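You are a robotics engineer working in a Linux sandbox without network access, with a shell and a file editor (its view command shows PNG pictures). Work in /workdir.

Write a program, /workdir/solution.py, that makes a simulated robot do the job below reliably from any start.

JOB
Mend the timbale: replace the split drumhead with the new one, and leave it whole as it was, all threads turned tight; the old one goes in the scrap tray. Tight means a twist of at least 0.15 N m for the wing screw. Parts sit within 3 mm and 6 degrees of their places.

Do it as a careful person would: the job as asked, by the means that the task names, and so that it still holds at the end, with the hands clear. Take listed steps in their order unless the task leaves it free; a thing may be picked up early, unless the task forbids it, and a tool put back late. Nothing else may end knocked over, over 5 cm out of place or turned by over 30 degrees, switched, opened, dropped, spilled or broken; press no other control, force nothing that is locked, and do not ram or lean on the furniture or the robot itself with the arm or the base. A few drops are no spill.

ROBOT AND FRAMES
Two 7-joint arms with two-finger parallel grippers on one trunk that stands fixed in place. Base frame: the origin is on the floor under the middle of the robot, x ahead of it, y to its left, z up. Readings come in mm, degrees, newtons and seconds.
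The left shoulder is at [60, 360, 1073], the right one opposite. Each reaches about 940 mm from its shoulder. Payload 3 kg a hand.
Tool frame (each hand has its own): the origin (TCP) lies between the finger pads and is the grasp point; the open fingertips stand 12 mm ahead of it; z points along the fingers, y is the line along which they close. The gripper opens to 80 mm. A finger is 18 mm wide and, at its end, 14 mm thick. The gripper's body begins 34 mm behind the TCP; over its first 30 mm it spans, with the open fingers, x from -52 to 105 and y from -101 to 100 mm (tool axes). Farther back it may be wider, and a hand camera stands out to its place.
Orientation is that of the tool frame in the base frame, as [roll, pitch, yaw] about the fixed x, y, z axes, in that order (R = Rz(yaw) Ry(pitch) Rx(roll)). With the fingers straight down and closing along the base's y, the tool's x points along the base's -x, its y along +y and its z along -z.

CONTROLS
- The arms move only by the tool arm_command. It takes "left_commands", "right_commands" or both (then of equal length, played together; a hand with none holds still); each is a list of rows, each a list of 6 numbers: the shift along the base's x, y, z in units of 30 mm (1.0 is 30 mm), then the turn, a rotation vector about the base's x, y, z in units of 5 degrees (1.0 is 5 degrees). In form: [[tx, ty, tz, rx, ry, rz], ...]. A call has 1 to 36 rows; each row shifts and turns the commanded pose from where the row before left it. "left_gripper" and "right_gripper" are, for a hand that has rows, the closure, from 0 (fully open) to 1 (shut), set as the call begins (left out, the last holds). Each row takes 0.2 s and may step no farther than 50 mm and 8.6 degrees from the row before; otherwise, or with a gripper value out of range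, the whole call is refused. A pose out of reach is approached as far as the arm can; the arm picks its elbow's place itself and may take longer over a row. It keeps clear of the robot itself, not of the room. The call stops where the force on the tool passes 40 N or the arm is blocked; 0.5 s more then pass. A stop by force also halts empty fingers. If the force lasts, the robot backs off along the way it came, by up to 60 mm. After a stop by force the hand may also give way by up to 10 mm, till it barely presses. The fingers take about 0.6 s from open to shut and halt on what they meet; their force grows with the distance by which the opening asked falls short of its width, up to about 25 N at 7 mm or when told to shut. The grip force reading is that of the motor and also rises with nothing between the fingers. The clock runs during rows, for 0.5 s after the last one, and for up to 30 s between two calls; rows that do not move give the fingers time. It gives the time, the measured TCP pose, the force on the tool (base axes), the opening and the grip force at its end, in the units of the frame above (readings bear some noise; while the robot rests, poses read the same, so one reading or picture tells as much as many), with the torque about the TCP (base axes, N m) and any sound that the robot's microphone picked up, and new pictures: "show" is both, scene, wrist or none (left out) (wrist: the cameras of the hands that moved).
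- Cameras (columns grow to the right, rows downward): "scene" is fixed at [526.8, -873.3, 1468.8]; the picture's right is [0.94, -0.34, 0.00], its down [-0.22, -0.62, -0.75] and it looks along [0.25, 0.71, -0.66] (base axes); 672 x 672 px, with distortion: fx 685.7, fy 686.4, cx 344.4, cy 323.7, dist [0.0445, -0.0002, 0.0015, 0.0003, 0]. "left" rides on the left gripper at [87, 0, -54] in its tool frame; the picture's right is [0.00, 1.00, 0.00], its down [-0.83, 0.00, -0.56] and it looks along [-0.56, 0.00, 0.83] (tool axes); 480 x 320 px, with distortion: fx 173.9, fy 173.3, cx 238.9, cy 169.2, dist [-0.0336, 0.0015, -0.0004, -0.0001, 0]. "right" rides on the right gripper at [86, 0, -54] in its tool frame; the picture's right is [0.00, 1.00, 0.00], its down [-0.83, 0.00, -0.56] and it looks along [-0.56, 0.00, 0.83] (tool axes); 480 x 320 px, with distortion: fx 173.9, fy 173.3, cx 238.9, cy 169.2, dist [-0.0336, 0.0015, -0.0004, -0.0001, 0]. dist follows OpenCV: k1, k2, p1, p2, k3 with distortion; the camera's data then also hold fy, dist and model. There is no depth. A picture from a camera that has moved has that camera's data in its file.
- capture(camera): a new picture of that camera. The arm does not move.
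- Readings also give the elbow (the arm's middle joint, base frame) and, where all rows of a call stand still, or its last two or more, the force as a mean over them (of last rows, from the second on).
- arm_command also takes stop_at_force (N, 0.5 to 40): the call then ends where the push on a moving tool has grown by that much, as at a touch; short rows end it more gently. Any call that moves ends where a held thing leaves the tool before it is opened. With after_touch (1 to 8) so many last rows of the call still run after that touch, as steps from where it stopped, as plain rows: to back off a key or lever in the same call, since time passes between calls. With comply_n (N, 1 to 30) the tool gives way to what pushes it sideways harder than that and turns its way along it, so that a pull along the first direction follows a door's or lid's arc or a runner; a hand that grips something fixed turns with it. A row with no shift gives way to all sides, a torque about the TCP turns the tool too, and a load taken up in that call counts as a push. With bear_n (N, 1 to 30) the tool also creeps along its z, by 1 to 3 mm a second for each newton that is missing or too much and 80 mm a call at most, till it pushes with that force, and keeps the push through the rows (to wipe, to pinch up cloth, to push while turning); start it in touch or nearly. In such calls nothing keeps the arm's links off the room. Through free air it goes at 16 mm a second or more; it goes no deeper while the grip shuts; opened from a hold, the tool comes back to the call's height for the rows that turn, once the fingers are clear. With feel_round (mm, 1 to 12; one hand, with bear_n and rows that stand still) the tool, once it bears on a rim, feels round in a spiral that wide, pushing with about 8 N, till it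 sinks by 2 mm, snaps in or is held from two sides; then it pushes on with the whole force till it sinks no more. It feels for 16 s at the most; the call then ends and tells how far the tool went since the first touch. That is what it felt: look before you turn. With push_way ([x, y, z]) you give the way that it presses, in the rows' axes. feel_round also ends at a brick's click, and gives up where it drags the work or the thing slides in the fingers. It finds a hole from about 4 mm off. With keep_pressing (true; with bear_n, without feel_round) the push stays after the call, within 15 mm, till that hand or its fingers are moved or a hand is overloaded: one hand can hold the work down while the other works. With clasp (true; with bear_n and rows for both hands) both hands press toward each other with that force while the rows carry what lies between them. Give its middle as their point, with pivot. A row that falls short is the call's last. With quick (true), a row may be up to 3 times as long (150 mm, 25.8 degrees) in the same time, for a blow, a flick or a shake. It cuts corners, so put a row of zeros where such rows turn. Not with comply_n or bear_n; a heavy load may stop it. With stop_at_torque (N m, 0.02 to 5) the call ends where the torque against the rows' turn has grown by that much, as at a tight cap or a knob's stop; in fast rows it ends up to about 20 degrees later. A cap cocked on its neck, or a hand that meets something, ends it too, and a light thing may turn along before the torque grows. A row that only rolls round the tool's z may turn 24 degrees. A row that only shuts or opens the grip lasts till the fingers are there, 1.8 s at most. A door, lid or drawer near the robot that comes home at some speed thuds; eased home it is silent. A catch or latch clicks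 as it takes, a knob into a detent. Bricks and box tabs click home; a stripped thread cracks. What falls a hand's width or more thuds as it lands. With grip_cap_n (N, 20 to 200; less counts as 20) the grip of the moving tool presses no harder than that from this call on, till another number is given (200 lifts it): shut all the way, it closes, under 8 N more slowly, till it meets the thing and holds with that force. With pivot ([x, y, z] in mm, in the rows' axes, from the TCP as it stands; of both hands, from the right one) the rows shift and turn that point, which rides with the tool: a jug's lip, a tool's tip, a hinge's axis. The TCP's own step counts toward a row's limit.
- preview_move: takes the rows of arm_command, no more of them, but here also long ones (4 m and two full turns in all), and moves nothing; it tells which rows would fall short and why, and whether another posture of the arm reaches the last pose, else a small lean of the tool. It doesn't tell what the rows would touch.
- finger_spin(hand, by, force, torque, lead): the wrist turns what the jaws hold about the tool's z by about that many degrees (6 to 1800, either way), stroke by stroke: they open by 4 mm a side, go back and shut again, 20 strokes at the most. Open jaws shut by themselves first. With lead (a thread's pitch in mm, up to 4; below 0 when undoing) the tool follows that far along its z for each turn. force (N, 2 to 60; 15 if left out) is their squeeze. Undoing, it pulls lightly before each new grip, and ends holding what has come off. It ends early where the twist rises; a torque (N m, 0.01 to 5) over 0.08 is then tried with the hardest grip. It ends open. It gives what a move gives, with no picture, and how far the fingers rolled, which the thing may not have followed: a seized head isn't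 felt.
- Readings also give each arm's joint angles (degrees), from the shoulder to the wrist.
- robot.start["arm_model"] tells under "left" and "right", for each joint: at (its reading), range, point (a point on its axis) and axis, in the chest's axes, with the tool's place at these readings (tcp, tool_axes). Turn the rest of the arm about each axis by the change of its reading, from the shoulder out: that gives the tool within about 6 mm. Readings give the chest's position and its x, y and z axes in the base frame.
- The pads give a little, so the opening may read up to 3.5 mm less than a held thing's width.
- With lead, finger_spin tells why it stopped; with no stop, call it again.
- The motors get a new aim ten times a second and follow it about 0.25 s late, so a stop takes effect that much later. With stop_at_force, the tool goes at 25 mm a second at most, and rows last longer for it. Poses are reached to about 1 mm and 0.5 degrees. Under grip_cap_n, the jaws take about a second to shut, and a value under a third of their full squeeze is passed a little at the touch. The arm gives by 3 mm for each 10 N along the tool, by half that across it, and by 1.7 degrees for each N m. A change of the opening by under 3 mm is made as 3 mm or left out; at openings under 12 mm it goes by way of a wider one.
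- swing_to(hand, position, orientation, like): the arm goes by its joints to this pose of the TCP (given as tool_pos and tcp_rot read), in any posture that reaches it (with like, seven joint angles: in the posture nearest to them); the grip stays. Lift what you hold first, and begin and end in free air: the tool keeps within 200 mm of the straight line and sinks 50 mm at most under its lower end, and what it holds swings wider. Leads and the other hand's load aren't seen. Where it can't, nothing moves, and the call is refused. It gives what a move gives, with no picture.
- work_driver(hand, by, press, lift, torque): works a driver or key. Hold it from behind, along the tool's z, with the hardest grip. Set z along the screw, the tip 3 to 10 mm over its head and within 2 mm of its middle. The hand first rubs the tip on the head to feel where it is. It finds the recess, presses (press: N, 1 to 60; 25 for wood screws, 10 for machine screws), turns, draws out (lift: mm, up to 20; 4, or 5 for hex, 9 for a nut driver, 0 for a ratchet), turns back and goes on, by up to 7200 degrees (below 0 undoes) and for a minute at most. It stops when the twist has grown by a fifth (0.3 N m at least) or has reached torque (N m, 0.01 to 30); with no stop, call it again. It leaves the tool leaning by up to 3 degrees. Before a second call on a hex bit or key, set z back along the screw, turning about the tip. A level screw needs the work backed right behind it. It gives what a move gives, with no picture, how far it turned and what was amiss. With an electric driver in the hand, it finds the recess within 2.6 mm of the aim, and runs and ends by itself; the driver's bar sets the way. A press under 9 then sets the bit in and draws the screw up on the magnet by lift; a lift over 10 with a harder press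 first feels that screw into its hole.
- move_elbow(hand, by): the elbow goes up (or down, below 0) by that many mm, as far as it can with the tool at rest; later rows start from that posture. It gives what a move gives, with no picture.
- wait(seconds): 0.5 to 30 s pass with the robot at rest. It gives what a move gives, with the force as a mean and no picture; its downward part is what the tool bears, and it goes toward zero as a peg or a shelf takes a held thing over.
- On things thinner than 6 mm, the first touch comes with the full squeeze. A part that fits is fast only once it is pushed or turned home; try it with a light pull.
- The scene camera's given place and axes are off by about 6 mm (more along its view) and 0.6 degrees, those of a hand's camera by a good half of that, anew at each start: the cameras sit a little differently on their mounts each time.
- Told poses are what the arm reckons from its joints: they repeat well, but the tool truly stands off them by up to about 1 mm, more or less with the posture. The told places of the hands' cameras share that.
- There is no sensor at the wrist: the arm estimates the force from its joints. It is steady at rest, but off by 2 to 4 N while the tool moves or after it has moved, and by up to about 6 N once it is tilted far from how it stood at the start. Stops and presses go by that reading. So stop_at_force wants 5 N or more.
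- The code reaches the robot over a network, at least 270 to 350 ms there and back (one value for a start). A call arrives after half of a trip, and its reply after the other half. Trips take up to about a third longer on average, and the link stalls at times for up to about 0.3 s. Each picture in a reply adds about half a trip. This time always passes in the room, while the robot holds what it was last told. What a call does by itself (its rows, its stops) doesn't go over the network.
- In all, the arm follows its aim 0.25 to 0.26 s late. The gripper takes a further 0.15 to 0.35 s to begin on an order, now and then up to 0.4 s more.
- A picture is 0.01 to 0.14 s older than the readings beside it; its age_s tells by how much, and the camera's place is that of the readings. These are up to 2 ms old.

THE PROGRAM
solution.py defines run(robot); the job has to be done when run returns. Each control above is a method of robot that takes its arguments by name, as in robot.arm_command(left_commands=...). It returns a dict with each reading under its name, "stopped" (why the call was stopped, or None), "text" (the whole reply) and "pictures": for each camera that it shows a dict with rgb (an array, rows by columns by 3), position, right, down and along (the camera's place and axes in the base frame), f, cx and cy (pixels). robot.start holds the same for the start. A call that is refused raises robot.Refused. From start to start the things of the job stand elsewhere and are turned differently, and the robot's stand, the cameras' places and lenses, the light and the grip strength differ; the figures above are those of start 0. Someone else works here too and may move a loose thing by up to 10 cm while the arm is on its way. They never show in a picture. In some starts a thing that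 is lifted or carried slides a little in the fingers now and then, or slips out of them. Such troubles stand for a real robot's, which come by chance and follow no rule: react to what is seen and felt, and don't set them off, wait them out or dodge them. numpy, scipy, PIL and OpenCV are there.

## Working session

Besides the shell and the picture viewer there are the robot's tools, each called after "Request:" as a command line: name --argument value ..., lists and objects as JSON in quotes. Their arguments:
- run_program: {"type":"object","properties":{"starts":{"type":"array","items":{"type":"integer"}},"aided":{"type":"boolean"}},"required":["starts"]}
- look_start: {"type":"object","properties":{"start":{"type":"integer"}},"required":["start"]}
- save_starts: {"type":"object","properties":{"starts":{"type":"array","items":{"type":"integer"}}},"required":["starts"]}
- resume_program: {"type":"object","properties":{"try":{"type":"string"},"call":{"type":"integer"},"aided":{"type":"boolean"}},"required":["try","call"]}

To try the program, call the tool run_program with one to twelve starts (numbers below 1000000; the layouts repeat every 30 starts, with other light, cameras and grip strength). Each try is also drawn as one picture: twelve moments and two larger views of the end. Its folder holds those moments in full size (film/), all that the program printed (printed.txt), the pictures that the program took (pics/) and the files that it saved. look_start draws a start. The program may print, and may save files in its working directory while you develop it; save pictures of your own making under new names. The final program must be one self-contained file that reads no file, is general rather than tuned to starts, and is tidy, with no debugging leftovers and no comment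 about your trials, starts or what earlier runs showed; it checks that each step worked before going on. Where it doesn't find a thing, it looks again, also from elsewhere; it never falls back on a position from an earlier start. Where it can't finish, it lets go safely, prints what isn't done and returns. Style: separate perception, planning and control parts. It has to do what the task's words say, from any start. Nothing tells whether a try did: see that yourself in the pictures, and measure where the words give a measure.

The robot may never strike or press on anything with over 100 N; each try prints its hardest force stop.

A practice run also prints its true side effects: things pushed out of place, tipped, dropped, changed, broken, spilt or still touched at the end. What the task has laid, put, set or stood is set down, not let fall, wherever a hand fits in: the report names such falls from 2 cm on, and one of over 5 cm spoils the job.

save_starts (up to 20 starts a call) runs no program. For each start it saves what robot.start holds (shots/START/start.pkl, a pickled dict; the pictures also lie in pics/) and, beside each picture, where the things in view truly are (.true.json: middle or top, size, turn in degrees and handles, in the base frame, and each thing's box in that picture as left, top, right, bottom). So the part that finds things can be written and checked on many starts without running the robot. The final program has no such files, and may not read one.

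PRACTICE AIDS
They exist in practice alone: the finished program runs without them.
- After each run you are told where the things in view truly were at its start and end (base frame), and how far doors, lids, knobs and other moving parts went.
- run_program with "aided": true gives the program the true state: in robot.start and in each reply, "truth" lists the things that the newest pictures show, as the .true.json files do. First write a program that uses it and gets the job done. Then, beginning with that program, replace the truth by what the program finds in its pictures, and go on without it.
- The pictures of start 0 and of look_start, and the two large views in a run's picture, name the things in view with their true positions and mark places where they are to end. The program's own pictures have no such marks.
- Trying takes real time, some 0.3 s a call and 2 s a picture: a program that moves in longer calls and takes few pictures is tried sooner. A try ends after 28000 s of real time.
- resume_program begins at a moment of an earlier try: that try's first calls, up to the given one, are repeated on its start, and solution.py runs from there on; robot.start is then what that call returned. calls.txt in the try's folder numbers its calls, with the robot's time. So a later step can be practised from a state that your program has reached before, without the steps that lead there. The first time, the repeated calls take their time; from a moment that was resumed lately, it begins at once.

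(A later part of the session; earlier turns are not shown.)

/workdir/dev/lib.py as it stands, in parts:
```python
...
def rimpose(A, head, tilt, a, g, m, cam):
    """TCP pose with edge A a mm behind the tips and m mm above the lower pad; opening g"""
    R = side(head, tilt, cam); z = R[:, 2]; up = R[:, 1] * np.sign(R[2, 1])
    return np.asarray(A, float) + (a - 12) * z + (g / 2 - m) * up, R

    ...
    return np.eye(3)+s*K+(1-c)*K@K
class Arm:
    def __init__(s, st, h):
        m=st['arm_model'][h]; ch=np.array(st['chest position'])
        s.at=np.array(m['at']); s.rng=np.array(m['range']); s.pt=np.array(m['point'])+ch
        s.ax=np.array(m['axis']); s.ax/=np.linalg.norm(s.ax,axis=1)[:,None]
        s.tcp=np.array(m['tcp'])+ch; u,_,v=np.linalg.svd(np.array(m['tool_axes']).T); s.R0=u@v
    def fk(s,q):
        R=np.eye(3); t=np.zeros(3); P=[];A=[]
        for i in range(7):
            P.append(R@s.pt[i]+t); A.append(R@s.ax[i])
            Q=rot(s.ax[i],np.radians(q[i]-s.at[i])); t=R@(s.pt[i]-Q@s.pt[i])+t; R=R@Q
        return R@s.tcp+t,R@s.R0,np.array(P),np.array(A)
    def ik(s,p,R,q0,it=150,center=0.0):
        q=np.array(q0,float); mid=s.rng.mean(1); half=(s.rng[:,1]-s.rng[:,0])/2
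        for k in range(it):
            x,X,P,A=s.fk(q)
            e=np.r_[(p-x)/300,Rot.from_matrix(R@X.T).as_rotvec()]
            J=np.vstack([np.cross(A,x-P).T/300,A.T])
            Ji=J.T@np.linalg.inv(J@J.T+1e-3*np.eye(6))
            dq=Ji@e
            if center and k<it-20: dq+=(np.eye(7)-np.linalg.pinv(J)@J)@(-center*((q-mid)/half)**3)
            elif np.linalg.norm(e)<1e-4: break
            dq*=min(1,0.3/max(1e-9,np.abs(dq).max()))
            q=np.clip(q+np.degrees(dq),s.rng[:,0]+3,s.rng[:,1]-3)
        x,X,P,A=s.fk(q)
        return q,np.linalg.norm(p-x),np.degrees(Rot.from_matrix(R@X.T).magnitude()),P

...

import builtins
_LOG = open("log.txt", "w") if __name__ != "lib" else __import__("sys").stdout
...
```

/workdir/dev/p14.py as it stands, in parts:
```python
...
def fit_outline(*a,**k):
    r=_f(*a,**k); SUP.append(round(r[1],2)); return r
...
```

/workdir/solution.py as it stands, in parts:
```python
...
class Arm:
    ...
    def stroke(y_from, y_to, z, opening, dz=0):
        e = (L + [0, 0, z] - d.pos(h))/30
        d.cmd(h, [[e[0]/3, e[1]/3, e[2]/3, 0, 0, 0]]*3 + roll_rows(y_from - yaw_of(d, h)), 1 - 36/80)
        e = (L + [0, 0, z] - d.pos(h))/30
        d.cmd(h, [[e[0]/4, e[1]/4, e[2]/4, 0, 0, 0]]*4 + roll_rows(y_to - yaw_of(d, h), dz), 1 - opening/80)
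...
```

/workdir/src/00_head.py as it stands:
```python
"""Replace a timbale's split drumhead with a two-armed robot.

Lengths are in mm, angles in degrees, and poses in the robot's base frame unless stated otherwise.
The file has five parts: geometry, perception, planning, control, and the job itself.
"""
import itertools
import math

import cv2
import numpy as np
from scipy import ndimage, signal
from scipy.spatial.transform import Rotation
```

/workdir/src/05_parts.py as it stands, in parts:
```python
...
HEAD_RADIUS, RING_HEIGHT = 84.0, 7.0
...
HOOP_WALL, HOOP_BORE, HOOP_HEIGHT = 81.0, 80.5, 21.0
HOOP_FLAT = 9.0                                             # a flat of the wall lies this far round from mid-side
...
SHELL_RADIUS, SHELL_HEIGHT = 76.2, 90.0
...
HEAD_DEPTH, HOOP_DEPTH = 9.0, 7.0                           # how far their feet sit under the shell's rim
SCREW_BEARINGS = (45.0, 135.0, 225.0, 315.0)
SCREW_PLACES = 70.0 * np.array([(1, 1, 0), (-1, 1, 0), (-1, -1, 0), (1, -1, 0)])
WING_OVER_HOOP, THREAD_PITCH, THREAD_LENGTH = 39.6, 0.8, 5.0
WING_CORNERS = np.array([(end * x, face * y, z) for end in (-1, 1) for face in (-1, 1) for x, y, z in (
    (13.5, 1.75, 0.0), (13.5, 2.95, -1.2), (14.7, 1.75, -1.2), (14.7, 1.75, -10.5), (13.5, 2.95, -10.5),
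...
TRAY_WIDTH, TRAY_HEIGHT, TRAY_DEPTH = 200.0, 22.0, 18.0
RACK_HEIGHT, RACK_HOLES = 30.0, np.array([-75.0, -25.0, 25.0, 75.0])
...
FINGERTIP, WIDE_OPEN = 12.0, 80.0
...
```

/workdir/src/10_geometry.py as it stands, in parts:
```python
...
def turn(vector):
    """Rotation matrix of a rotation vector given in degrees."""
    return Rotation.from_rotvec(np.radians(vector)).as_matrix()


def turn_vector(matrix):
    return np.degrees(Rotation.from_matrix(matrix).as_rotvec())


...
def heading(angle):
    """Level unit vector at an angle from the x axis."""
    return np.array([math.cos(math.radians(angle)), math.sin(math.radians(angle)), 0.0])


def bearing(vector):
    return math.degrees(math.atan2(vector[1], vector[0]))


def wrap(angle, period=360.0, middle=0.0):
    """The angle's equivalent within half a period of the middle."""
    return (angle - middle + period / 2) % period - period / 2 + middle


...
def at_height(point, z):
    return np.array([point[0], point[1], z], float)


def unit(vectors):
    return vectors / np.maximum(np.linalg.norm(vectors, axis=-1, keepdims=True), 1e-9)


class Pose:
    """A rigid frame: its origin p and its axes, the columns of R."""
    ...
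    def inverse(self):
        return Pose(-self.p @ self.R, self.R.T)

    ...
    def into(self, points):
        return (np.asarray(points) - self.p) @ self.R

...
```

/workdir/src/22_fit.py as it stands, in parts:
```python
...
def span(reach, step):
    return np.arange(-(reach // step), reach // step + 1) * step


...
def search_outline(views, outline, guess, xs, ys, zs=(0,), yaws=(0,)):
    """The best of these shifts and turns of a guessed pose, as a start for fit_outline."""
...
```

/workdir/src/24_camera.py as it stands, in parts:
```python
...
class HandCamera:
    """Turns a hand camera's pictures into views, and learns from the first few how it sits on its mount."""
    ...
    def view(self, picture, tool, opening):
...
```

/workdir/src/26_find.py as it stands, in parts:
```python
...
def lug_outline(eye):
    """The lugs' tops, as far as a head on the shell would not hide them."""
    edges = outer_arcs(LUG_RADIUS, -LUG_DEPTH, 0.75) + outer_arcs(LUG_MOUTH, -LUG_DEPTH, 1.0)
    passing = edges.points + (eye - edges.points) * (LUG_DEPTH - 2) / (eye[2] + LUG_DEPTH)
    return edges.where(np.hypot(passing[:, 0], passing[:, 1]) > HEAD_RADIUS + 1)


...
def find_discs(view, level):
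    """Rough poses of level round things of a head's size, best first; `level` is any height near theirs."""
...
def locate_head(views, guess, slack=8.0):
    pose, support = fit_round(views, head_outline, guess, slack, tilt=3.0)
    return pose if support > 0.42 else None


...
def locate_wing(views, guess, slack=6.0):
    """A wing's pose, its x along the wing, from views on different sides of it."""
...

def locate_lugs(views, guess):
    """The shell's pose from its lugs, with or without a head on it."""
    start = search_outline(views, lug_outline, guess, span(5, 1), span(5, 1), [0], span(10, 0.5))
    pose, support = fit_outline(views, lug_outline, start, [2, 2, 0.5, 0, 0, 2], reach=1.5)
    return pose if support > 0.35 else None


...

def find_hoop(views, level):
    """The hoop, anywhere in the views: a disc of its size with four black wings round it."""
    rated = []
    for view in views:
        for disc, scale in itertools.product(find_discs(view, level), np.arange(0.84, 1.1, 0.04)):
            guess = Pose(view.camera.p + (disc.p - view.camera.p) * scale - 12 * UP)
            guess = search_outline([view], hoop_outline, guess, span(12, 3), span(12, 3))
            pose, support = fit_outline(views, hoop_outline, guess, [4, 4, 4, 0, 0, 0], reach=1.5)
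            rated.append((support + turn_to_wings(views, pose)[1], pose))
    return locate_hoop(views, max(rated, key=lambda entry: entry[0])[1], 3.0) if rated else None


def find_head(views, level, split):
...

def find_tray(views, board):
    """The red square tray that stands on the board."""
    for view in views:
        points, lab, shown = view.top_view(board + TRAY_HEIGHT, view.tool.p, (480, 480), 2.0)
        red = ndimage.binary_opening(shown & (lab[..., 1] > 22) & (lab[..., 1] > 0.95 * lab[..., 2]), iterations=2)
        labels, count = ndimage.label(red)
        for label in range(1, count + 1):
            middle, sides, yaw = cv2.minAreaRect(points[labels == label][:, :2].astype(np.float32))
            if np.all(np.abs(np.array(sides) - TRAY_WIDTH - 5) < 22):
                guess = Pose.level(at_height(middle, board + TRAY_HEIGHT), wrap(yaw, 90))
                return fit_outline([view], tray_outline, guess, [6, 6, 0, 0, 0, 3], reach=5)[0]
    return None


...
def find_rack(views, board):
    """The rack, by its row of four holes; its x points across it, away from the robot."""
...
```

```bash
cd /workdir/src; cat > 30_planning.py <<'E'


# ======================================================================================== planning
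# `side` is 1 for the left arm and -1 for the right one; a course is the level direction the fingers point in.

FINGERS_DOWN = np.diag([-1.0, 1.0, -1.0])


def shoulder(side):
    return SHOULDER * [1, side, 1]


def azimuth(side, point):
    return bearing(point - shoulder(side))


def upright(side, point, yaw):
    """Tool pose with the fingers down, leaning outward no more than the arm needs to reach the point."""
    out = heading(azimuth(side, point))
    for lean in range(36):
        leaning = turn(lean * np.cross(out, UP))
        wrist = point + leaning @ (WRIST_ABOVE * UP - WRIST_BEHIND * out)
        if np.linalg.norm(wrist - shoulder(side)) <= ARM_REACH:
            break
    return Pose(point, leaning @ turn(yaw * UP) @ FINGERS_DOWN)


def sideways(side, course, tilt):
    """Tool axes with one finger over the other, tilted down along a course, the camera toward the robot."""
    along = turn(tilt * heading(course + 90)) @ heading(course)
    across = -side * heading(course + 90)
    return np.c_[across, np.cross(along, across), along]


def posture(side, pose):
    """Joint angles near which the arm takes this pose comfortably."""
    if pose.tilt > 45:
        return SIDEWAYS_POSTURE
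    way = azimuth(side, pose.p)
    return [-side * way, 25, 0, 105, 0, 50, wrap(side * (pose.yaw + 180 - way), 360, ROLL_MIDDLE)]


def middle_yaw(side, point):
    """The yaw at which an upright hand over the point has its wrist in the middle of its range."""
    return azimuth(side, point) + side * ROLL_MIDDLE


def split_turn(start, goal, roll_near):
    """The turn between two tool poses, as a tipping of the tool's z and a roll about it near roll_near."""
    axis = np.cross(start.R[:, 2], goal.R[:, 2])
    tipping = unit(axis) * math.degrees(math.atan2(np.linalg.norm(axis), start.R[:, 2] @ goal.R[:, 2]))
    return tipping, wrap(bearing((turn(tipping) @ start.R).T @ goal.R[:, 0]), 360, roll_near)


def rows_for(start, shift, tipping, roll, count):
    """The rows of arm_command that make this move from a pose in equal steps."""
    axes = [turn(tipping * k / count) @ start.R @ turn(roll * k / count * UP) for k in range(count + 1)]
    return [np.r_[shift / count / 30, turn_vector(after @ before.T) / 5].tolist()
            for before, after in zip(axes, axes[1:])]


def wing_grasp(side, wing, hoop, yaw):
    """Tool pose round a wing, with the fingertips just clear of the hoop."""
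    pose = upright(side, at_height(wing.p, hoop.p[2] + WING_OVER_HOOP - 1), yaw)
    return pose + 0.4 * pose.tilt * UP


def hoop_grasp(side, droop=0.0):
    """Tool pose, in the hoop's frame, that pinches a flat of its wall; a carried hoop droops from the pinch."""
    out = heading(side * (90 - HOOP_FLAT))
    axes = turn(droop * np.cross(UP, out)) @ turn(-side * HOOP_FLAT * UP) @ FINGERS_DOWN
    return Pose(HOOP_WALL * out + (HOOP_HEIGHT + 2.5) * UP, axes)


def parking_place(rack):
    """Where the hoop rests on the rack, with its screws hanging down on both sides."""
    return rack @ Pose([6.0, 0.0, 0.0])


def on_pad(side, edge, course, tilt, depth, opening=WIDE_OPEN):
    """Tool pose in which a head's lower edge lies on the lower pad, `depth` behind the fingertip."""
    axes = sideways(side, course, tilt)
    return Pose(edge + axes @ [0, -side * opening / 2, depth - FINGERTIP], axes)


def near_edge(head, course):
    """The point of a head's lower edge that a hand on this course meets first."""
    return head.out(-HEAD_RADIUS * unit(heading(course) @ head.R * [1, 1, 0]))


def scoop(side, head, course, board, depth):
    """Tool poses that bring the lower finger before a head's edge, under it, up to it, and raise it.

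    The hand tilts steeply where it would otherwise touch the board, and flattens as the edge comes up.
    """
    edge, way = near_edge(head, course), heading(course)
    tilt = np.interp(edge[2] - board, [30, 60], [33, 15])
    lift, draw = np.interp(tilt, [15, 33], [10, 17]), np.interp(tilt, [15, 33], [0, 3])
    under = on_pad(side, edge - 2.5 * UP, course, tilt, depth)
    return (under + -22 * way, under, on_pad(side, edge + 3 * UP, course, tilt, depth),
            on_pad(side, edge + lift * UP - draw * way, course, min(tilt, 18), depth))


def laying_down(side, tray):
    """Openings and tool poses that stand a head's far edge in the tray and let its near edge down on the pad."""
    course = tray.yaw - side * 45
    way = heading(course)
    stages = []
    for opening, slope, tilt, push in ((RING_HEIGHT, 30, 30, 0), (25, 26, 30, 2), (50, 22, 30, 4),
                                       (WIDE_OPEN, 17, 30, 6), (WIDE_OPEN, 8, 36, 7)):
        far_edge = tray.p - TRAY_DEPTH * UP + (HEAD_RADIUS - 7 + push) * way
        edge = far_edge + 2 * HEAD_RADIUS * (math.sin(math.radians(slope)) * UP - math.cos(math.radians(slope)) * way)
        stages.append((opening, on_pad(side, edge, course, tilt, HELD_DEPTH, opening)))
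    return stages


def hooking(side, shell, course):
    """Tool poses that hook a tilted head's far side over the shell's rim and draw it back against it."""
    tilt, way = 14, heading(course)
    along, normal = (turn(tilt * heading(course + 90)) @ np.c_[way, UP]).T
    film = shell.p + 9 * way + (72 * math.tan(math.radians(tilt)) - 4) * UP
    hooked = on_pad(side, film - HEAD_RADIUS * along - HEAD_DEPTH * normal, course, tilt, HELD_DEPTH, RING_HEIGHT)
    return hooked, hooked + -7.5 * way


def sits_on(part, shell, depth):
    """Whether a head or the hoop sits level, in the middle of the shell, with its foot `depth` under the rim."""
    return part.tilt < 1.7 and gap(part.p, shell.p) < 3.5 and abs(shell.p[2] - part.p[2] - depth) < 2.7


def lies_in(head, tray):
    offset = tray.into(head.p)
    return head.tilt < 4 and offset[2] < 6 - TRAY_DEPTH and np.abs(offset[:2]).max() < TRAY_WIDTH / 2 - HEAD_RADIUS + 8
E
cat > 40_control.py <<'E'


# ========================================================================================= control

class Trouble(Exception):
    """Something did not go as planned."""


class Hand:
    """One arm with its gripper and its camera."""

    def __init__(self, robot, name):
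        self.robot, self.name, self.side = robot, name, 1 if name == "left" else -1
        self.camera, self.readings = HandCamera(), dict(robot.start)
        self.asked_opening, self.trail = WIDE_OPEN, []
        self._view(robot.start)

    @property
    def pose(self):
        axes = Rotation.from_euler("xyz", self._reading("tcp_rot"), degrees=True).as_matrix()
        return Pose(self._reading("tool_pos"), axes)

    @property
    def opening(self):
        return self._reading("opening")

    def look(self):
        return self._view(self._note(self.robot.capture(camera=self.name)))

    def survey(self, point, height, yaws=(0, -88, -175)):
        """Views of a point from this far above it, with the camera on different sides."""
        views = []
        for yaw in yaws:
            self.move(upright(self.side, point + height * UP, self.side * yaw), opening=WIDE_OPEN)
            views.append(self.look())
        return views

    def jaws(self, opening, squeeze=200):
        self._play([[0.0] * 6], opening, grip_cap_n=squeeze)

    def move(self, goal, step=40.0, turn_step=8.0, opening=None):
        """Go straight to a pose, by at most `step` mm and `turn_step` degrees a row."""
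        self.trail.clear()
        self._go(goal, step, turn_step, opening)

    def advance(self, goal, step=40.0, turn_step=8.0, opening=None, **options):
        """Like move, but remember the way for back_out."""
        self.trail.append((self.pose, self.asked_opening if opening is None else opening))
        self._go(goal, step, turn_step, opening, **options)

    def back_out(self):
        """Retrace the latest advances, which puts a held thing back where it was, and rise clear."""
        trail, self.trail = self.trail, []
        for pose, opening in reversed(trail):
            if opening != self.asked_opening:
                self.jaws(opening)
            with contextlib.suppress(Trouble):
                self._go(pose, step=np.clip(np.linalg.norm(pose.p - self.pose.p) / 10, 4, 15), turn_step=4)
        self.rise()

    def rise(self):
        if self.pose.p[2] < TRAVEL_HEIGHT - 20:
            self.move(Pose(at_height(self.pose.p, TRAVEL_HEIGHT), self.pose.R), step=30)

    def swing(self, goal):
        """Go to a pose high over the work by the joints, into a comfortable posture."""
        self.trail.clear()
        self.rise()
        angles = Rotation.from_matrix(goal.R).as_euler("xyz", degrees=True)
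        self._note(self.robot.swing_to(hand=self.name, position=goal.p.tolist(), orientation=angles.tolist(),
                                       like=[float(angle) for angle in posture(self.side, goal)]))
        self._check_arrival(goal)

    def go_home(self):
        home = upright(self.side, HOME * [1, self.side, 1], 0)
        if gap(self.pose.p, home.p) > 20:
            self.swing(home)

    def roll(self, goal, opening=None, pause=1, step=23.0, **options):
        """Set the jaws, steady the tool on the goal's axis for `pause` rows, then roll about it to the goal.

        Returns whether the roll was stopped early.
        """
        start = self.pose
        tipping, roll = self._turn_to(goal)
        count = max(1, math.ceil(abs(roll) / step))
        rows = rows_for(start, goal.p - start.p, tipping, 0.0, pause) if pause else []
        return self._play(rows + rows_for(goal, np.zeros(3), np.zeros(3), roll, count), opening, **options)

    def let_go(self, opening):
        """Open the jaws at rest; returns the upward pull and the twist that the hand had been exerting."""
        self._note(self.robot.wait(seconds=0.5))
        pull, twist = self._reading("wrist_force")[2], self._reading("torque")[2]
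        self.jaws(opening)
        return self._reading("wrist_force")[2] - pull, twist - self._reading("torque")[2]

    def _go(self, goal, step, turn_step, opening=None, **options):
        start = self.pose
        tipping, roll = self._turn_to(goal)
        shift = goal.p - start.p
        count = math.ceil(max(1, np.linalg.norm(shift) / step, math.hypot(np.linalg.norm(tipping), roll) / turn_step))
        self._play(rows_for(start, shift, tipping, roll, count), opening, **options)
        self._check_arrival(goal)

    def _turn_to(self, goal):
        """The tipping and the roll that lead to the goal and keep the wrist within its range."""
        sweep = azimuth(self.side, goal.p) - azimuth(self.side, self.pose.p)
        return split_turn(self.pose, goal, self.side * (self._reading("joint angles")[6] - ROLL_MIDDLE) - sweep)

    def _check_arrival(self, goal):
        if self.readings.get("stopped"):
            raise Trouble(f"the {self.name} hand met something in its way")
        if np.linalg.norm(goal.p - self.pose.p) > 10:
            raise Trouble(f"the {self.name} hand cannot reach its goal")

    def _play(self, rows, opening, **options):
        if opening is not None:
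            self.asked_opening = opening
            options[f"{self.name}_gripper"] = 1 - opening / WIDE_OPEN
        for first in range(0, len(rows), 36):
            reply = self._note(self.robot.arm_command(**{f"{self.name}_commands": rows[first:first + 36]}, **options))
            if reply["stopped"]:
                return True
        return False

    def _note(self, reply):
        self.readings.update(reply)
        return reply

    def _reading(self, key):
        return self.readings[f"{self.name}_{key}"]

    def _view(self, reply):
        return self.camera.view(reply["pictures"][self.name], self.pose, self.opening)


class WingTurner:
    """Turns one wing screw by half turns of the wrist; between them the jaws open and pass back round the wing.

    Quick half turns are made with the jaws as a loose slot, so that they do not push the drum about.
    """

    CLEAR, SLOT = 36.0, 9.0

    def __init__(self, hand, wing, hoop, direction):
        """Put the open jaws round the wing; direction is 1 to undo it and -1 to drive it in."""
        self.hand, self.wing, self.hoop, self.direction = hand, wing, hoop, direction
        middle = middle_yaw(hand.side, wing.p)
        self.yaw, self.end = wrap(wing.yaw, 180, middle - 60 * direction), middle + 90 * direction
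        hand.move(self._grasp() + 36 * UP, opening=self.CLEAR)
        hand.advance(self._grasp(), step=6, stop_at_force=15)

    def start(self):
        """Turn the first 60 degrees slowly in a firm grip, and on to the end of the wrist's stroke."""
        self._grip()
        self._roll(self.yaw + 60 * self.direction, step=6)
        self._roll(self.end, opening=self.SLOT, pause=4)

    def spin(self, half_turns):
        for _ in range(half_turns):
            self._go_back()
            self._roll(self.end, opening=self.SLOT, pause=4)

    def is_free(self):
        """Whether the screw follows a light pull."""
        self._grip()
        self.hand.advance(self._grasp() + 4 * UP, step=1.4)
        pull, _ = self.hand.let_go(self.CLEAR)
        return pull < 3.5

    def tighten(self, limit):
        """Turn slowly in a light grip until the screw is tight; returns the angle it took, or None past the limit."""
        turned, slack = 0.0, self._grip(squeeze=20)
        while turned < limit:
            if abs(self.end - self.yaw) < 10:
                self._go_back()
                slack = self._grip(squeeze=20)
            before = self.yaw
            stopped = self._roll(max(self.end, self.yaw - 30), pause=0, step=6, stop_at_torque=0.3)
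            turned += max(before - self.yaw, 2)
            if stopped or self.hand.opening > slack + 1:
                if self.hand.let_go(self.CLEAR)[1] > TIGHT_TWIST:
                    return turned
                slack = min(slack + 0.4, self._grip(squeeze=20))
        return None

    def leave(self):
        self.hand.jaws(self.CLEAR)
        self.hand.move(self.hand.pose + 40 * UP, step=14)

    def _grasp(self):
        return wing_grasp(self.hand.side, self.wing, self.hoop, self.yaw)

    def _grip(self, squeeze=200):
        self.hand.jaws(0, squeeze)
        if not 4 < self.hand.opening < 12:
            raise Trouble("the fingers do not hold a wing screw")
        return self.hand.opening

    def _go_back(self):
        self._roll(self.yaw - 180 * self.direction, opening=self.CLEAR, pause=3)

    def _roll(self, yaw, **options):
        self.yaw = yaw
        stopped = self.hand.roll(self._grasp(), **options)
        if stopped:
            self.yaw += split_turn(self.hand.pose, self._grasp(), 0)[1]
            if "stop_at_torque" not in options:
                raise Trouble("a wing screw does not turn")
        return stopped


def carry(hand, goal, what, step=20.0):
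    """Advance with a pinched thing, and make sure that it is still there."""
    hand.advance(goal, step, turn_step=4)
    if hand.opening < 1:
        hand.trail.clear()
        raise Trouble(f"{what} slipped out of the fingers")


def move_hoop(hand, hoop, place):
    """Pinch the hoop's wall, lift it with its screws hanging in it, and set it down in another place."""
    pinch, goal = hoop @ hoop_grasp(hand.side), place @ hoop_grasp(hand.side, droop=1.3)
    height = max(pinch.p[2], goal.p[2]) + 85
    hand.move(pinch + 60 * UP, opening=24)
    hand.advance(pinch + 20 * UP, step=14)
    hand.advance(pinch, step=5)
    hand.jaws(0)
    if not 1 < hand.opening < 5:
        raise Trouble("the fingers do not hold the hoop")
    hand.advance(pinch + 25 * UP, step=4, stop_at_force=14)
    carry(hand, Pose(at_height(pinch.p, height), pinch.R), "the hoop", step=14)
    carry(hand, Pose(at_height(goal.p, height), goal.R), "the hoop")
    carry(hand, goal + 22 * UP, "the hoop", step=14)
    hand.advance(goal, step=2)
    hand.jaws(24)
    hand.move(goal + 60 * UP, step=12)


def pick_head(hand, head, course, board):
    """Raise a head's edge on the lower finger and pinch it by its ring alone, then lift it."""
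    ready = scoop(hand.side, head, course, board, SCOOP_DEPTH)[0]
    hand.swing(Pose(at_height(ready.p - 20 * heading(course), TRAVEL_HEIGHT), ready.R))
    hand.advance(ready + 40 * UP - 20 * heading(course), step=25, opening=WIDE_OPEN)
    hand.advance(ready, step=12)
    head = locate_head([hand.look()], head)
    if head is None:
        raise Trouble("a drumhead is no longer where it was")
    for pose in scoop(hand.side, head, course, board, SCOOP_DEPTH)[1:]:
        hand.advance(pose, step=4, turn_step=3)
    hand.look()
    hand.jaws(0)
    if not 4.5 < hand.opening < 7.4:
        raise Trouble("the fingers do not hold a drumhead by its ring")
    carry(hand, hand.pose + 4 * heading(course) + 30 * UP, "a drumhead", step=6)
    carry(hand, Pose(at_height(hand.pose.p, board + 205), sideways(hand.side, course, 15)), "a drumhead", step=15)


def bring_head(hand, goal):
    """Carry the pinched head over to a pose and down to it."""
    carry(hand, Pose(at_height(goal.p, max(hand.pose.p[2], goal.p[2] + 60)), goal.R), "a drumhead")
    carry(hand, goal + 18 * UP, "a drumhead", step=14)
    hand.advance(goal, step=4)


def lay_head_in_tray(hand, tray):
    (_, standing), *stages = laying_down(hand.side, tray)
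    bring_head(hand, standing)
    for opening, pose in stages:
        hand.jaws(opening)
        hand.move(pose, step=5, turn_step=2)
    hand.move(pose + -22 * pose.R[:, 2], step=6)


def seat_head(hand, shell, course):
    hooked, drawn = hooking(hand.side, shell, course)
    bring_head(hand, hooked)
    hand.advance(drawn, step=2)
    hand.jaws(WIDE_OPEN)
    hand.move(drawn + -16 * heading(course) - 2 * UP, step=5)
    hand.move(drawn + -30 * heading(course) + 60 * UP, step=12)
E
cat > 50_job.py <<'E'


# ========================================================================================= the job

class Thing:
    """A thing on the bench: how to find it from afar, how to measure it from close by, and its last known pose."""

    def __init__(self, name, find, locate, height, yaws=(0, -88, -175)):
        self.name, self.find, self.locate, self.height, self.yaws = name, find, locate, height, yaws
        self.pose = None


class Repair:
    def __init__(self, robot):
        self.robot, self.hands = robot, [Hand(robot, "left"), Hand(robot, "right")]
        self.board = None
        self.hoop = Thing("the hoop", lambda views: find_hoop(views, BENCH_LEVEL), locate_hoop, 112)
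        self.shell = Thing("the shell", lambda views: find_shell(views, self.board), locate_shell, 105)
        self.old_head = Thing("the split head", lambda views: find_head(views, BENCH_LEVEL, True), locate_head, 125, [0])
        self.new_head = Thing("the new head", lambda views: find_head(views, BENCH_LEVEL, False), locate_head, 125, [0])
        self.tray = Thing("the scrap tray", lambda views: find_tray(views, self.board), locate_tray, 190, [0])
        self.rack = Thing("the rack", lambda views: find_rack(views, self.board), locate_rack, 130, [0])

    def steps(self):
        return [("find the drum and the parts", self.find_things),
                ("undo the screws", self.undo_screws),
                ("take off the hoop", self.park_hoop),
                ("put the split head in the scrap tray", self.scrap_old_head),
                ("put the new head on the shell", self.seat_new_head),
                ("put the hoop back on", self.refit_hoop),
                ("start the screws in their threads", self.start_screws),
                ("turn the screws tight", self.tighten_screws)]

    # ---- looking and trying again

    def hand_for(self, point):
        """The hand nearest to a point, after the other one has made room."""
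        hand, other = sorted(self.hands, key=lambda hand: gap(shoulder(hand.side), point))
        other.go_home()
        return hand

    def search(self, *things):
        """Look round from one lookout after another until each of the things has been found."""
        for thing in things:
            thing.pose = None
        for lookout in LOOKOUTS:
            views = []
            for hand in self.hands:
                hand.go_home()
                views += hand.survey(lookout * [1, hand.side, 1], 0, [0])
            for thing in things:
                thing.pose = thing.pose or thing.find(views)
            if all(thing.pose for thing in things):
                return
        raise Trouble(" and ".join(thing.name for thing in things if not thing.pose) + " cannot be seen")

    def measure(self, thing, hand=None):
        """A thing's pose from close by; if it is not where it was last known, it is searched for first."""
        for _ in range(3):
            if thing.pose is None:
                self.search(thing)
            viewer = self.hand_for(shoulder(hand.side) if hand else thing.pose.p)
            if viewer.pose.tilt > 45:
                viewer.go_home()
            thing.pose = thing.locate(viewer.survey(thing.pose.p, thing.height, thing.yaws), thing.pose)
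            if thing.pose:
                return thing.pose
        raise Trouble(f"{thing.name} cannot be made out")

    def insist(self, action, *arguments, tries=3):
        """Do something; after trouble, back out and try again."""
        for remaining in reversed(range(tries)):
            try:
                return action(*arguments)
            except (Trouble, self.robot.Refused):
                for hand in self.hands:
                    hand.back_out()
                if not remaining:
                    raise

    def reach_wing(self, index, direction):
        """Look at a screw's wing from close by and put the nearer hand round it."""
        for _ in range(2):
            place = self.hoop.pose.out(SCREW_PLACES[index] + (WING_OVER_HOOP + 2) * UP)
            hand = self.hand_for(place)
            wing = locate_wing(hand.survey(place, 40), place)
            if wing:
                return WingTurner(hand, wing, self.hoop.pose, direction)
            self.measure(self.hoop)
        raise Trouble("a wing screw cannot be made out")

    # ---- the steps

    def find_things(self):
        self.search(self.hoop)
        self.board = self.measure(self.hoop).p[2] + HOOP_DEPTH - SHELL_HEIGHT
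        self.search(self.new_head, self.tray, self.rack)

    def undo_screws(self):
        for index in CROSSWISE:
            self.insist(self.undo_screw, index)

    def undo_screw(self, index):
        turner = self.reach_wing(index, UNDO)
        turner.start()
        for half_turns in (THREAD_HALF_TURNS, 2, 4, 8):
            turner.spin(half_turns)
            if turner.is_free():
                return turner.leave()
        raise Trouble("a screw does not come out of its thread")

    def park_hoop(self):
        hand = self.hand_for(self.rack.pose.p)
        place = parking_place(self.measure(self.rack, hand))
        hoop = self.measure(self.hoop, hand)
        self.shell.pose = Pose.level(at_height(hoop.p, self.board + SHELL_HEIGHT), hoop.yaw)
        self.old_head.pose = self.shell.pose + -HEAD_DEPTH * UP
        move_hoop(hand, hoop, place)
        self.hoop.pose = place
        if gap(self.measure(self.hoop, hand).p, place.p) > 20:
            raise Trouble("the hoop is not on the rack")

    def scrap_old_head(self):
        hand = self.hand_for(self.tray.pose.p)
        tray = self.measure(self.tray, hand)
        pick_head(hand, self.measure(self.old_head, hand), -hand.side * 88, self.board)
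        lay_head_in_tray(hand, tray)
        self.old_head.pose = Pose(tray.p - TRAY_DEPTH * UP)
        if not lies_in(self.measure(self.old_head, hand), tray):
            raise Trouble("the split head does not lie in the tray")

    def seat_new_head(self):
        hand = self.hand_for(self.rack.pose.p)
        shell = self.measure(self.shell, hand)
        pick_head(hand, self.measure(self.new_head, hand), self.rack.pose.yaw - hand.side * 85, self.board)
        seat_head(hand, shell, self.rack.pose.yaw - hand.side * 110)
        self.new_head.pose = shell + -HEAD_DEPTH * UP
        if not sits_on(self.measure(self.new_head, hand), self.measure(self.shell, hand), HEAD_DEPTH):
            raise Trouble("the new head does not sit level on the shell")

    def refit_hoop(self):
        hand = self.hand_for(self.rack.pose.p)
        place = self.measure(self.shell, hand) + -HOOP_DEPTH * UP
        move_hoop(hand, self.measure(self.hoop, hand), place)
        self.hoop.pose = place
        if not sits_on(self.measure(self.hoop, hand), self.shell.pose, HOOP_DEPTH):
            raise Trouble("the hoop does not sit level on the head")

    def start_screws(self):
        for index in CROSSWISE:
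            self.insist(self.start_screw, index)

    def start_screw(self, index):
        turner = self.reach_wing(index, DRIVE)
        turner.start()
        turner.spin(THREAD_HALF_TURNS - 5)
        free = turner.is_free()
        turner.leave()
        if free:
            raise Trouble("a screw does not take its thread")

    def tighten_screws(self):
        """Go round crosswise, a turn at a time, until every screw is found tight already."""
        for _ in range(10):
            angles = [self.insist(self.tighten_screw, index) for index in CROSSWISE]
            if all(angle is not None and angle < 35 for angle in angles):
                return
        raise Trouble("not all of the screws get tight")

    def tighten_screw(self, index):
        turner = self.reach_wing(index, DRIVE)
        angle = turner.tighten(limit=450)
        turner.leave()
        return angle


def run(robot):
    repair = Repair(robot)
    steps = repair.steps()
    for number, (_, step) in enumerate(steps):
        try:
            repair.insist(step)
        except (Trouble, robot.Refused) as trouble:
            print(f"Stopped because {trouble}. Not done: " + "; ".join(name for name, _ in steps[number:]) + ".")
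            break
    else:
        print("The timbale is mended.")
    for hand in repair.hands:
        with contextlib.suppress(Trouble, robot.Refused):
            hand.go_home()
E
python3 - <<'E'
import re
p='/workdir/src/00_head.py'; s=open(p).read(); s=s.replace('import itertools','import contextlib\nimport itertools'); open(p,'w').write(s)
p='/workdir/src/05_parts.py'; s=open(p).read()
s=s.replace('SCREW_BEARINGS = (45.0, 135.0, 225.0, 315.0)\n','')
s=s.replace('WING_OVER_HOOP, THREAD_PITCH, THREAD_LENGTH = 39.6, 0.8, 5.0\n','WING_OVER_HOOP, THREAD_HALF_TURNS = 39.6, 13\n')
s+='''
# The arms; places are given for the left one.
SHOULDER = np.array([60.0, 360.0, 1073.0])
ARM_REACH, WRIST_ABOVE, WRIST_BEHIND = 700.0, 207.0, 88.0   # shoulder to wrist; from an upright tool to the wrist
ROLL_MIDDLE = -45.0                                         # the middle of the last joint's range
SIDEWAYS_POSTURE = [-13, 58, 20, 85, 68, 60, -40]
HOME = np.array([450.0, 420.0, 1050.0])
LOOKOUTS = np.array([(560, 270, 1080), (620, 280, 945), (700, 430, 990), (680, 190, 1010)], float)
BENCH_LEVEL, TRAVEL_HEIGHT = 820.0, 1020.0

# The work.
CROSSWISE, UNDO, DRIVE = (0, 2, 1, 3), 1, -1
SCOOP_DEPTH, HELD_DEPTH = 8.0, 3.5                          # a head's edge behind the fingertips
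TIGHT_TWIST = 0.22                                          # N m, with a margin over the 0.15 asked for
'''
open(p,'w').write(s)
p='/workdir/src/26_find.py'; s=open(p).read()
a=s.index('def locate_lugs'); b=s.index('def find_hoop')
s=s[:a]+'''def fit_rim(views, guess, slack):
    start = search_outline(views, rim_outline, guess, span(slack, 1.5), span(slack, 1.5))
    return fit_outline(views, rim_outline, start, [3, 3, 0, 0, 0, 0], reach=2)


def locate_shell(views, guess, slack=12.0):
    """The standing shell's pose from its rim and its lugs, with or without a head on it."""
    pose, _ = fit_rim(views, guess, slack)
    start = search_outline(views, lug_outline, pose, [0], [0], [0], span(45, 0.5))
    start = search_outline(views, lug_outline, start, span(4, 1), span(4, 1), [0], span(3, 0.5))
    pose, support = fit_outline(views, lug_outline, start, [2, 2, 0, 0, 0, 2], reach=1.5)
    return Pose.level(pose.p, wrap(pose.yaw, 90)) if support > 0.35 else None


def locate_tray(views, guess):
    return find_tray(views, guess.p[2] - TRAY_HEIGHT)


def locate_rack(views, guess):
    return find_rack(views, guess.p[2] - RACK_HEIGHT)


'''+s[b:]
a=s.index('def find_tray')
s=s[:a]+'''def find_shell(views, board):
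    level = board + SHELL_HEIGHT
    fits = [fit_rim(views, Pose(at_height(disc.p, level)), 24) for view in views for disc in find_discs(view, level)]
    pose, support = max(fits, key=lambda fit: fit[1], default=(None, 0))
    return pose if support > 0.4 else None


'''+s[a:]
open(p,'w').write(s)
E
cd /workdir; cat > dev/wrap.py <<'E'


# ---------------- dev wrapper
import pickle as _pk, builtins as _b, time as _t, traceback as _tb, inspect as _ins, zlib as _z
_LOG = open('log.txt', 'w'); _S = dict(truth=[], t=0, n=0, calls=0, last=None)
np.set_printoptions(precision=1, suppress=True, linewidth=250)
def _log(*a): _b.print(f"{_S['calls']:4d} {_S['t']:7.1f}", *a, file=_LOG, flush=True)
def print(*a): _log('PRINT', *a); _b.print(*a)
def _where(): return '>'.join(f.function for f in _ins.stack(0)[::-1] if f.function not in ('insist', '<listcomp>', '<module>', 'run', '_run', '_where', 'call', '_play', '_go', 'wrapped', '<lambda>') and f.filename == _ins.stack(0)[0].filename)
class _Robot:
    def __init__(s, r): s._r = r; s.start = r.start; s.Refused = r.Refused
    def __getattr__(s, k):
        def call(**a):
            try: rep = getattr(s._r, k)(**a)
            except s._r.Refused as e: _log('REFUSED', k, e); raise
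            _S['calls'] += 1; _S['t'] = rep.get('time', _S['t'])
            if rep.get('pictures') and 'truth' in rep: _S['truth'] = rep['truth']
            h = a.get('hand') or a.get('camera') or ('left' if 'left_commands' in a else 'right' if 'right_commands' in a else _S['last']); _S['last'] = h
            if k == 'capture':
                _S['n'] += 1; d = {x: v for x, v in rep.items() if x not in ('text',)}; d['where'] = _where()
                d['pictures'] = {c: dict(p, rgb=cv2.imencode('.png', np.asarray(p['rgb']))[1]) for c, p in rep['pictures'].items()}
                _pk.dump(d, open(f"v{_S['n']:03d}.pkl", 'wb')); _log('.', 'pic', _S['n'], h, d['where'])
            elif h in ('left', 'right'):
                snd = [l for l in rep.get('text', '').split('\n') if 'sound' in l.lower() or 'heard' in l.lower() or 'microphone' in l.lower()]
                _log('!' if rep.get('stopped') or snd else '.', _where(), h[0], rep[h + '_tool_pos'], rep[h + '_tcp_rot'], 'o', rep[h + '_opening'], 'F', rep[h + '_wrist_force'], 'Tz', rep[h + '_torque'][2], 'q', np.round(rep[h + '_joint angles']).astype(int), (rep.get('stopped') or '')[:90], *snd)
            return rep
        return call
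_NAMES = dict(hoop=['drum hoop'], head=['split drumhead', 'new drumhead'], wing=['wing screw'], shell=['timbale shell'], tray=['scrap tray'], rack=[])
def _truth(kind, pose):
    T = [t for t in _S['truth'] if t['name'] in _NAMES[kind]]
    if not T or pose is None: return ''
    t = min(T, key=lambda t: gap(t['centre'], pose.p)); c = np.array(t['centre'], float)
    c[2] = dict(hoop=c[2] - 10.7, head=c[2] - 5.35, wing=t['foot_top_z'][1], shell=t['foot_top_z'][1], tray=t['foot_top_z'][1])[kind]
    per = 180 if kind == 'wing' else 90
    return f"err {pose.p - c} dyaw {0 if kind == 'head' else wrap(pose.yaw - t['yaw'], per):.1f} | true {c} tilt {t['tilt']}"
def _patch(name):
    f = globals()[name]
    def wrapped(*a, **k):
        _S['depth'] = _S.get('depth', 0) + 1; t0 = _t.process_time()
        try: r = f(*a, **k)
        finally: _S['depth'] -= 1
        if not _S['depth']: _log('SEE', name, None if r is None else f'{r.p} yaw {r.yaw:.1f} tilt {r.tilt:.1f}', _truth(name.split('_')[1], r), f'cpu {_t.process_time() - t0:.1f}')
        return r
    globals()[name] = wrapped
for _n in [n for n in list(globals()) if n.split('_')[0] in ('locate', 'find') and n.split('_')[-1] in _NAMES]: _patch(_n)
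def _method(cls, name):
    f = getattr(cls, name)
    def wrapped(self, *a, **k):
        r = f(self, *a, **k); _log('RES', name, r); return r
    setattr(cls, name, wrapped)
_method(Hand, 'let_go'); _method(WingTurner, 'tighten')
def _trouble(self, *a): Exception.__init__(self, *a); _log('TROUBLE', *a, _where())
Trouble.__init__ = _trouble
_run = run
def run(robot):
    r = _Robot(robot)
    _pk.dump({k: v for k, v in robot.start.items() if k != 'pictures'} | {'pictures': {c: dict(p, rgb=cv2.imencode('.png', np.asarray(p['rgb']))[1]) for c, p in robot.start['pictures'].items()}}, open('v000.pkl', 'wb'))
    try: _run(r)
    except Exception: _log(_tb.format_exc()); _b.print('CRASH', _tb.format_exc()[-400:])
    if 'truth' in robot.start:
        for h in ('left', 'right'):
            r.capture(camera=h)
            for t in _S['truth']: _log('END', h, t['name'], t['centre'], t['foot_top_z'], 'yaw', t['yaw'], 'tilt', t['tilt'])
E
cat > dev/build.sh <<'E'
#!/bin/bash
cd /workdir; cat src/*.py "$@" > solution.py; python3 -m pyflakes solution.py 2>/dev/null; python3 -c "import ast;ast.parse(open('solution.py').read())"; awk 'length>120{print FILENAME": "FNR" too long"}' src/*.py; wc -l solution.py
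E
chmod +x dev/build.sh; dev/build.sh dev/wrap.py
cat > dev/t1.py <<'E'
exec(open('/workdir/dev/off.py').read())
exec(open('/workdir/dev/lib.py').read().split('import builtins')[0].split('class Arm')[0].replace('HOME =','HOME0 ='))
# compare planning with proven recipes
A=np.array([712.,-213,830])
p,R=rimpose(A,88,15,6,80,0,1); q=on_pad(-1,A,88,15,6); print(np.abs(p-q.p).max(),np.abs(R-q.R).max())
p,R=rimpose(A,-85,33,6,80,0,-1); q=on_pad(1,A,-85,33,6); print(np.abs(p-q.p).max(),np.abs(R-q.R).max())
print([x.p for x in scoop(1,Pose([825,190,779]),-85,749,7.5)])
print([x.p for x in hooking(1,Pose([711,-129,839]),-110)])
for o,x in laying_down(-1,Pose([820,-455,771])): print(o,x.p,x.tilt)
g=hoop_grasp(1,1.3); print(g.p,g.yaw,(g@hoop_grasp(1).inverse()).inverse().p, (Pose([0,0,0])@g@hoop_grasp(1).inverse()).p)
for pt in ([780,0,870],[780,-10,870],[780,40,870],[710,-130,945]): print(upright(1,np.array(pt,float),0).tilt)
E
python3 dev/t1.py
```

```text
src/22_fit.py: 104 too long
src/50_job.py: 19 too long
1252 solution.py
2.842170943040401e-14 1.1102230246251565e-16
1.1368683772161603e-13 1.1102230246251565e-16
[array([817.33, 277.65, 812.5 ]), array([819.25, 255.74, 812.5 ]), array([819.25, 255.74, 818.  ]), array([818.12, 268.62, 835.43])]
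[array([739.07, -51.87, 869.99]), array([741.64, -44.82, 869.99])]
7.0 [ 767.6  -507.4   844.28] 60.00000000000001
25 [ 768.3  -506.7   841.72] 60.00000000000001
50 [ 770.77 -504.23  841.83] 60.00000000000001
80.0 [ 774.02 -500.98  841.01] 60.00000000000001
80.0 [ 773.52 -501.48  813.74] 54.0
[12.67 80.   23.5 ] 171.0 [ 0.09  0.55 -1.83] [-0.08 -0.51  1.84]
4.999999999999919
7.000000000000025
0.0
8.999999999999984
```

```bash
cd /workdir; python3 - <<'E'
p='/workdir/src/40_control.py'; s=open(p).read()
s=s.replace('''        if self.pose.p[2] < TRAVEL_HEIGHT - 20:
            self.move(Pose(at_height(self.pose.p, TRAVEL_HEIGHT), self.pose.R), step=30)
''','''        pose = self.pose
        if pose.p[2] < TRAVEL_HEIGHT - 20:
            top = at_height(pose.p, TRAVEL_HEIGHT)
            self.move(Pose(top, pose.R) if pose.tilt > 45 else upright(self.side, top, pose.yaw + 180), step=30)
''')
open(p,'w').write(s)
E
dev/build.sh dev/wrap.py
```

```text
src/22_fit.py: 104 too long
src/50_job.py: 19 too long
1254 solution.py
```

Request:
run_program --starts '[0,3,9]' --aided true

```text
start 0: the program crashed; ended at 45 s after 20 calls; force stops 0; side effects: none; picture: runs/017_start0/film.png
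truly, at the start (base frame, mm): new drumhead middle [825.0, 190.0, 784.0], turned -90.0 degrees; drum hoop middle [710.0, -130.0, 843.0], turned -90.0 degrees; wing screw middle [780.0, -200.0, 834.0], turned -90.0 degrees; wing screw middle [780.0, -60.0, 834.0], turned -90.0 degrees; wing screw middle [640.0, -60.0, 835.0], turned -90.0 degrees; wing screw middle [640.0, -200.0, 835.0], turned -90.0 degrees; split drumhead middle [710.0, -130.0, 836.0], turned -90.0 degrees; scrap tray top [820.0, -455.0, 753.0], turned -90.0 degrees; timbale shell middle [710.0, -130.0, 794.0], turned -90.0 degrees
truly, at the end (base frame, mm): new drumhead middle [825.0, 190.0, 784.0], turned -90.0 degrees; drum hoop middle [710.0, -130.0, 843.0], turned -90.0 degrees; wing screw middle [780.0, -200.0, 834.0], turned -90.0 degrees; wing screw middle [780.0, -60.0, 834.0], turned -90.0 degrees; wing screw middle [640.0, -60.0, 835.0], turned -90.0 degrees; wing screw middle [640.0, -200.0, 835.0], turned -90.0 degrees; split drumhead middle [710.0, -130.0, 836.0], turned -90.0 degrees; scrap tray top [820.0, -455.0, 753.0], turned -90.0 degrees; timbale shell middle [710.0, -130.0, 794.0], turned -90.0 degrees; drum board middle [760.0, -130.0, 759.0], turned -90.0 degrees; blue synth lead middle [736.0, 455.0, 742.0]
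CRASH                                         ~~~~~~^^^^^^^^^^^^^^^^^^^^^^^
  File "solution.py", line 1223, in _truth
    t = min(T, key=lambda t: gap(t['centre'], pose.p)); c = np.array(t['centre'], float)
  File "solution.py", line 1223, in <lambda>
    t = min(T, key=lambda t: gap(t['centre'], pose.p)); c = np.array(t['centre'], float)
                                 ~^^^^^^^^^^
KeyError: 'centre'

Traceback (most recent call last):
  File "solution.py", line 1254, in run
    for t in _S['truth']: _log('END', h, t['name'], t['centre'], t['foot_top_z'], 'yaw', t['yaw'], 'tilt', t['tilt'])
                                                    ~^^^^^^^^^^
KeyError: 'centre'

start 3: the program crashed; ended at 44 s after 20 calls; force stops 0; side effects: none; picture: runs/017_start3/film.png
truly, at the start (base frame, mm): new drumhead middle [825.0, 290.0, 784.0], turned -90.0 degrees; drum hoop middle [710.0, -30.0, 843.0], turned -90.0 degrees; wing screw middle [780.0, -100.0, 834.0], turned -90.0 degrees; wing screw middle [780.0, 40.0, 834.0], turned -90.0 degrees; wing screw middle [640.0, 40.0, 835.0], turned -90.0 degrees; wing screw middle [640.0, -100.0, 835.0], turned -90.0 degrees; split drumhead middle [710.0, -30.0, 836.0], turned -90.0 degrees; scrap tray top [820.0, -355.0, 753.0], turned -90.0 degrees; timbale shell middle [710.0, -30.0, 794.0], turned -90.0 degrees; scrap tray middle [820.0, -355.0, 760.0], turned -90.0 degrees; drum board middle [760.0, -30.0, 759.0], turned -90.0 degrees; orange synth lead middle [736.0, -615.0, 742.0]; orange synth plug middle [838.0, -594.0, 745.0], turned -46.0 degrees
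truly, at the end (base frame, mm): new drumhead middle [825.0, 290.0, 784.0], turned -90.0 degrees; drum hoop middle [710.0, -30.0, 843.0], turned -90.0 degrees; wing screw middle [780.0, -100.0, 834.0], turned -90.0 degrees; wing screw middle [780.0, 40.0, 834.0], turned -90.0 degrees; wing screw middle [640.0, 40.0, 835.0], turned -90.0 degrees; wing screw middle [640.0, -100.0, 835.0], turned -90.0 degrees; split drumhead middle [710.0, -30.0, 836.0], turned -90.0 degrees; scrap tray top [820.0, -355.0, 753.0], turned -90.0 degrees; timbale shell middle [710.0, -30.0, 794.0], turned -90.0 degrees; scrap tray middle [820.0, -355.0, 760.0], turned -90.0 degrees
CRASH                                         ~~~~~~^^^^^^^^^^^^^^^^^^^^^^^
  File "solution.py", line 1223, in _truth
    t = min(T, key=lambda t: gap(t['centre'], pose.p)); c = np.array(t['centre'], float)
  File "solution.py", line 1223, in <lambda>
    t = min(T, key=lambda t: gap(t['centre'], pose.p)); c = np.array(t['centre'], float)
                                 ~^^^^^^^^^^
KeyError: 'centre'

Traceback (most recent call last):
  File "solution.py", line 1254, in run
    for t in _S['truth']: _log('END', h, t['name'], t['centre'], t['foot_top_z'], 'yaw', t['yaw'], 'tilt', t['tilt'])
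                                                    ~^^^^^^^^^^
KeyError: 'centre'

start 9: the program crashed; ended at 46 s after 20 calls; force stops 0; side effects: none; picture: runs/017_start9/film.png
truly, at the start (base frame, mm): new drumhead middle [825.0, 390.0, 784.0], turned -90.0 degrees; drum hoop middle [710.0, 70.0, 843.0], turned -90.0 degrees; wing screw middle [780.0, 0.0, 834.0], turned -90.0 degrees; wing screw middle [780.0, 140.0, 834.0], turned -90.0 degrees; wing screw middle [640.0, 140.0, 835.0], turned -90.0 degrees; wing screw middle [640.0, 0.0, 835.0], turned -90.0 degrees; split drumhead middle [710.0, 70.0, 836.0], turned -90.0 degrees; scrap tray top [820.0, -255.0, 753.0], turned -90.0 degrees; scrap tray middle [820.0, -255.0, 760.0], turned -90.0 degrees; timbale shell middle [710.0, 70.0, 794.0], turned -90.0 degrees; drum board middle [760.0, 70.0, 759.0], turned -90.0 degrees; orange synth lead middle [735.0, -515.0, 742.0]
truly, at the end (base frame, mm): new drumhead middle [825.0, 390.0, 784.0], turned -90.0 degrees; drum hoop middle [710.0, 70.0, 843.0], turned -90.0 degrees; wing screw middle [780.0, 0.0, 834.0], turned -90.0 degrees; wing screw middle [780.0, 140.0, 834.0], turned -90.0 degrees; wing screw middle [640.0, 140.0, 835.0], turned -90.0 degrees; wing screw middle [640.0, 0.0, 835.0], turned -90.0 degrees; split drumhead middle [710.0, 70.0, 836.0], turned -90.0 degrees; scrap tray top [820.0, -255.0, 753.0], turned -90.0 degrees; timbale shell middle [710.0, 70.0, 794.0], turned -90.0 degrees; scrap tray middle [820.0, -255.0, 760.0], turned -90.0 degrees; drum board middle [760.0, 70.0, 759.0], turned -90.0 degrees
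CRASH                                         ~~~~~~^^^^^^^^^^^^^^^^^^^^^^^
  File "solution.py", line 1223, in _truth
    t = min(T, key=lambda t: gap(t['centre'], pose.p)); c = np.array(t['centre'], float)
  File "solution.py", line 1223, in <lambda>
    t = min(T, key=lambda t: gap(t['centre'], pose.p)); c = np.array(t['centre'], float)
                                 ~^^^^^^^^^^
KeyError: 'centre'

Traceback (most recent call last):
  File "solution.py", line 1254, in run
    for t in _S['truth']: _log('END', h, t['name'], t['centre'], t['foot_top_z'], 'yaw', t['yaw'], 'tilt', t['tilt'])
                                                    ~^^^^^^^^^^
KeyError: 'centre'
```

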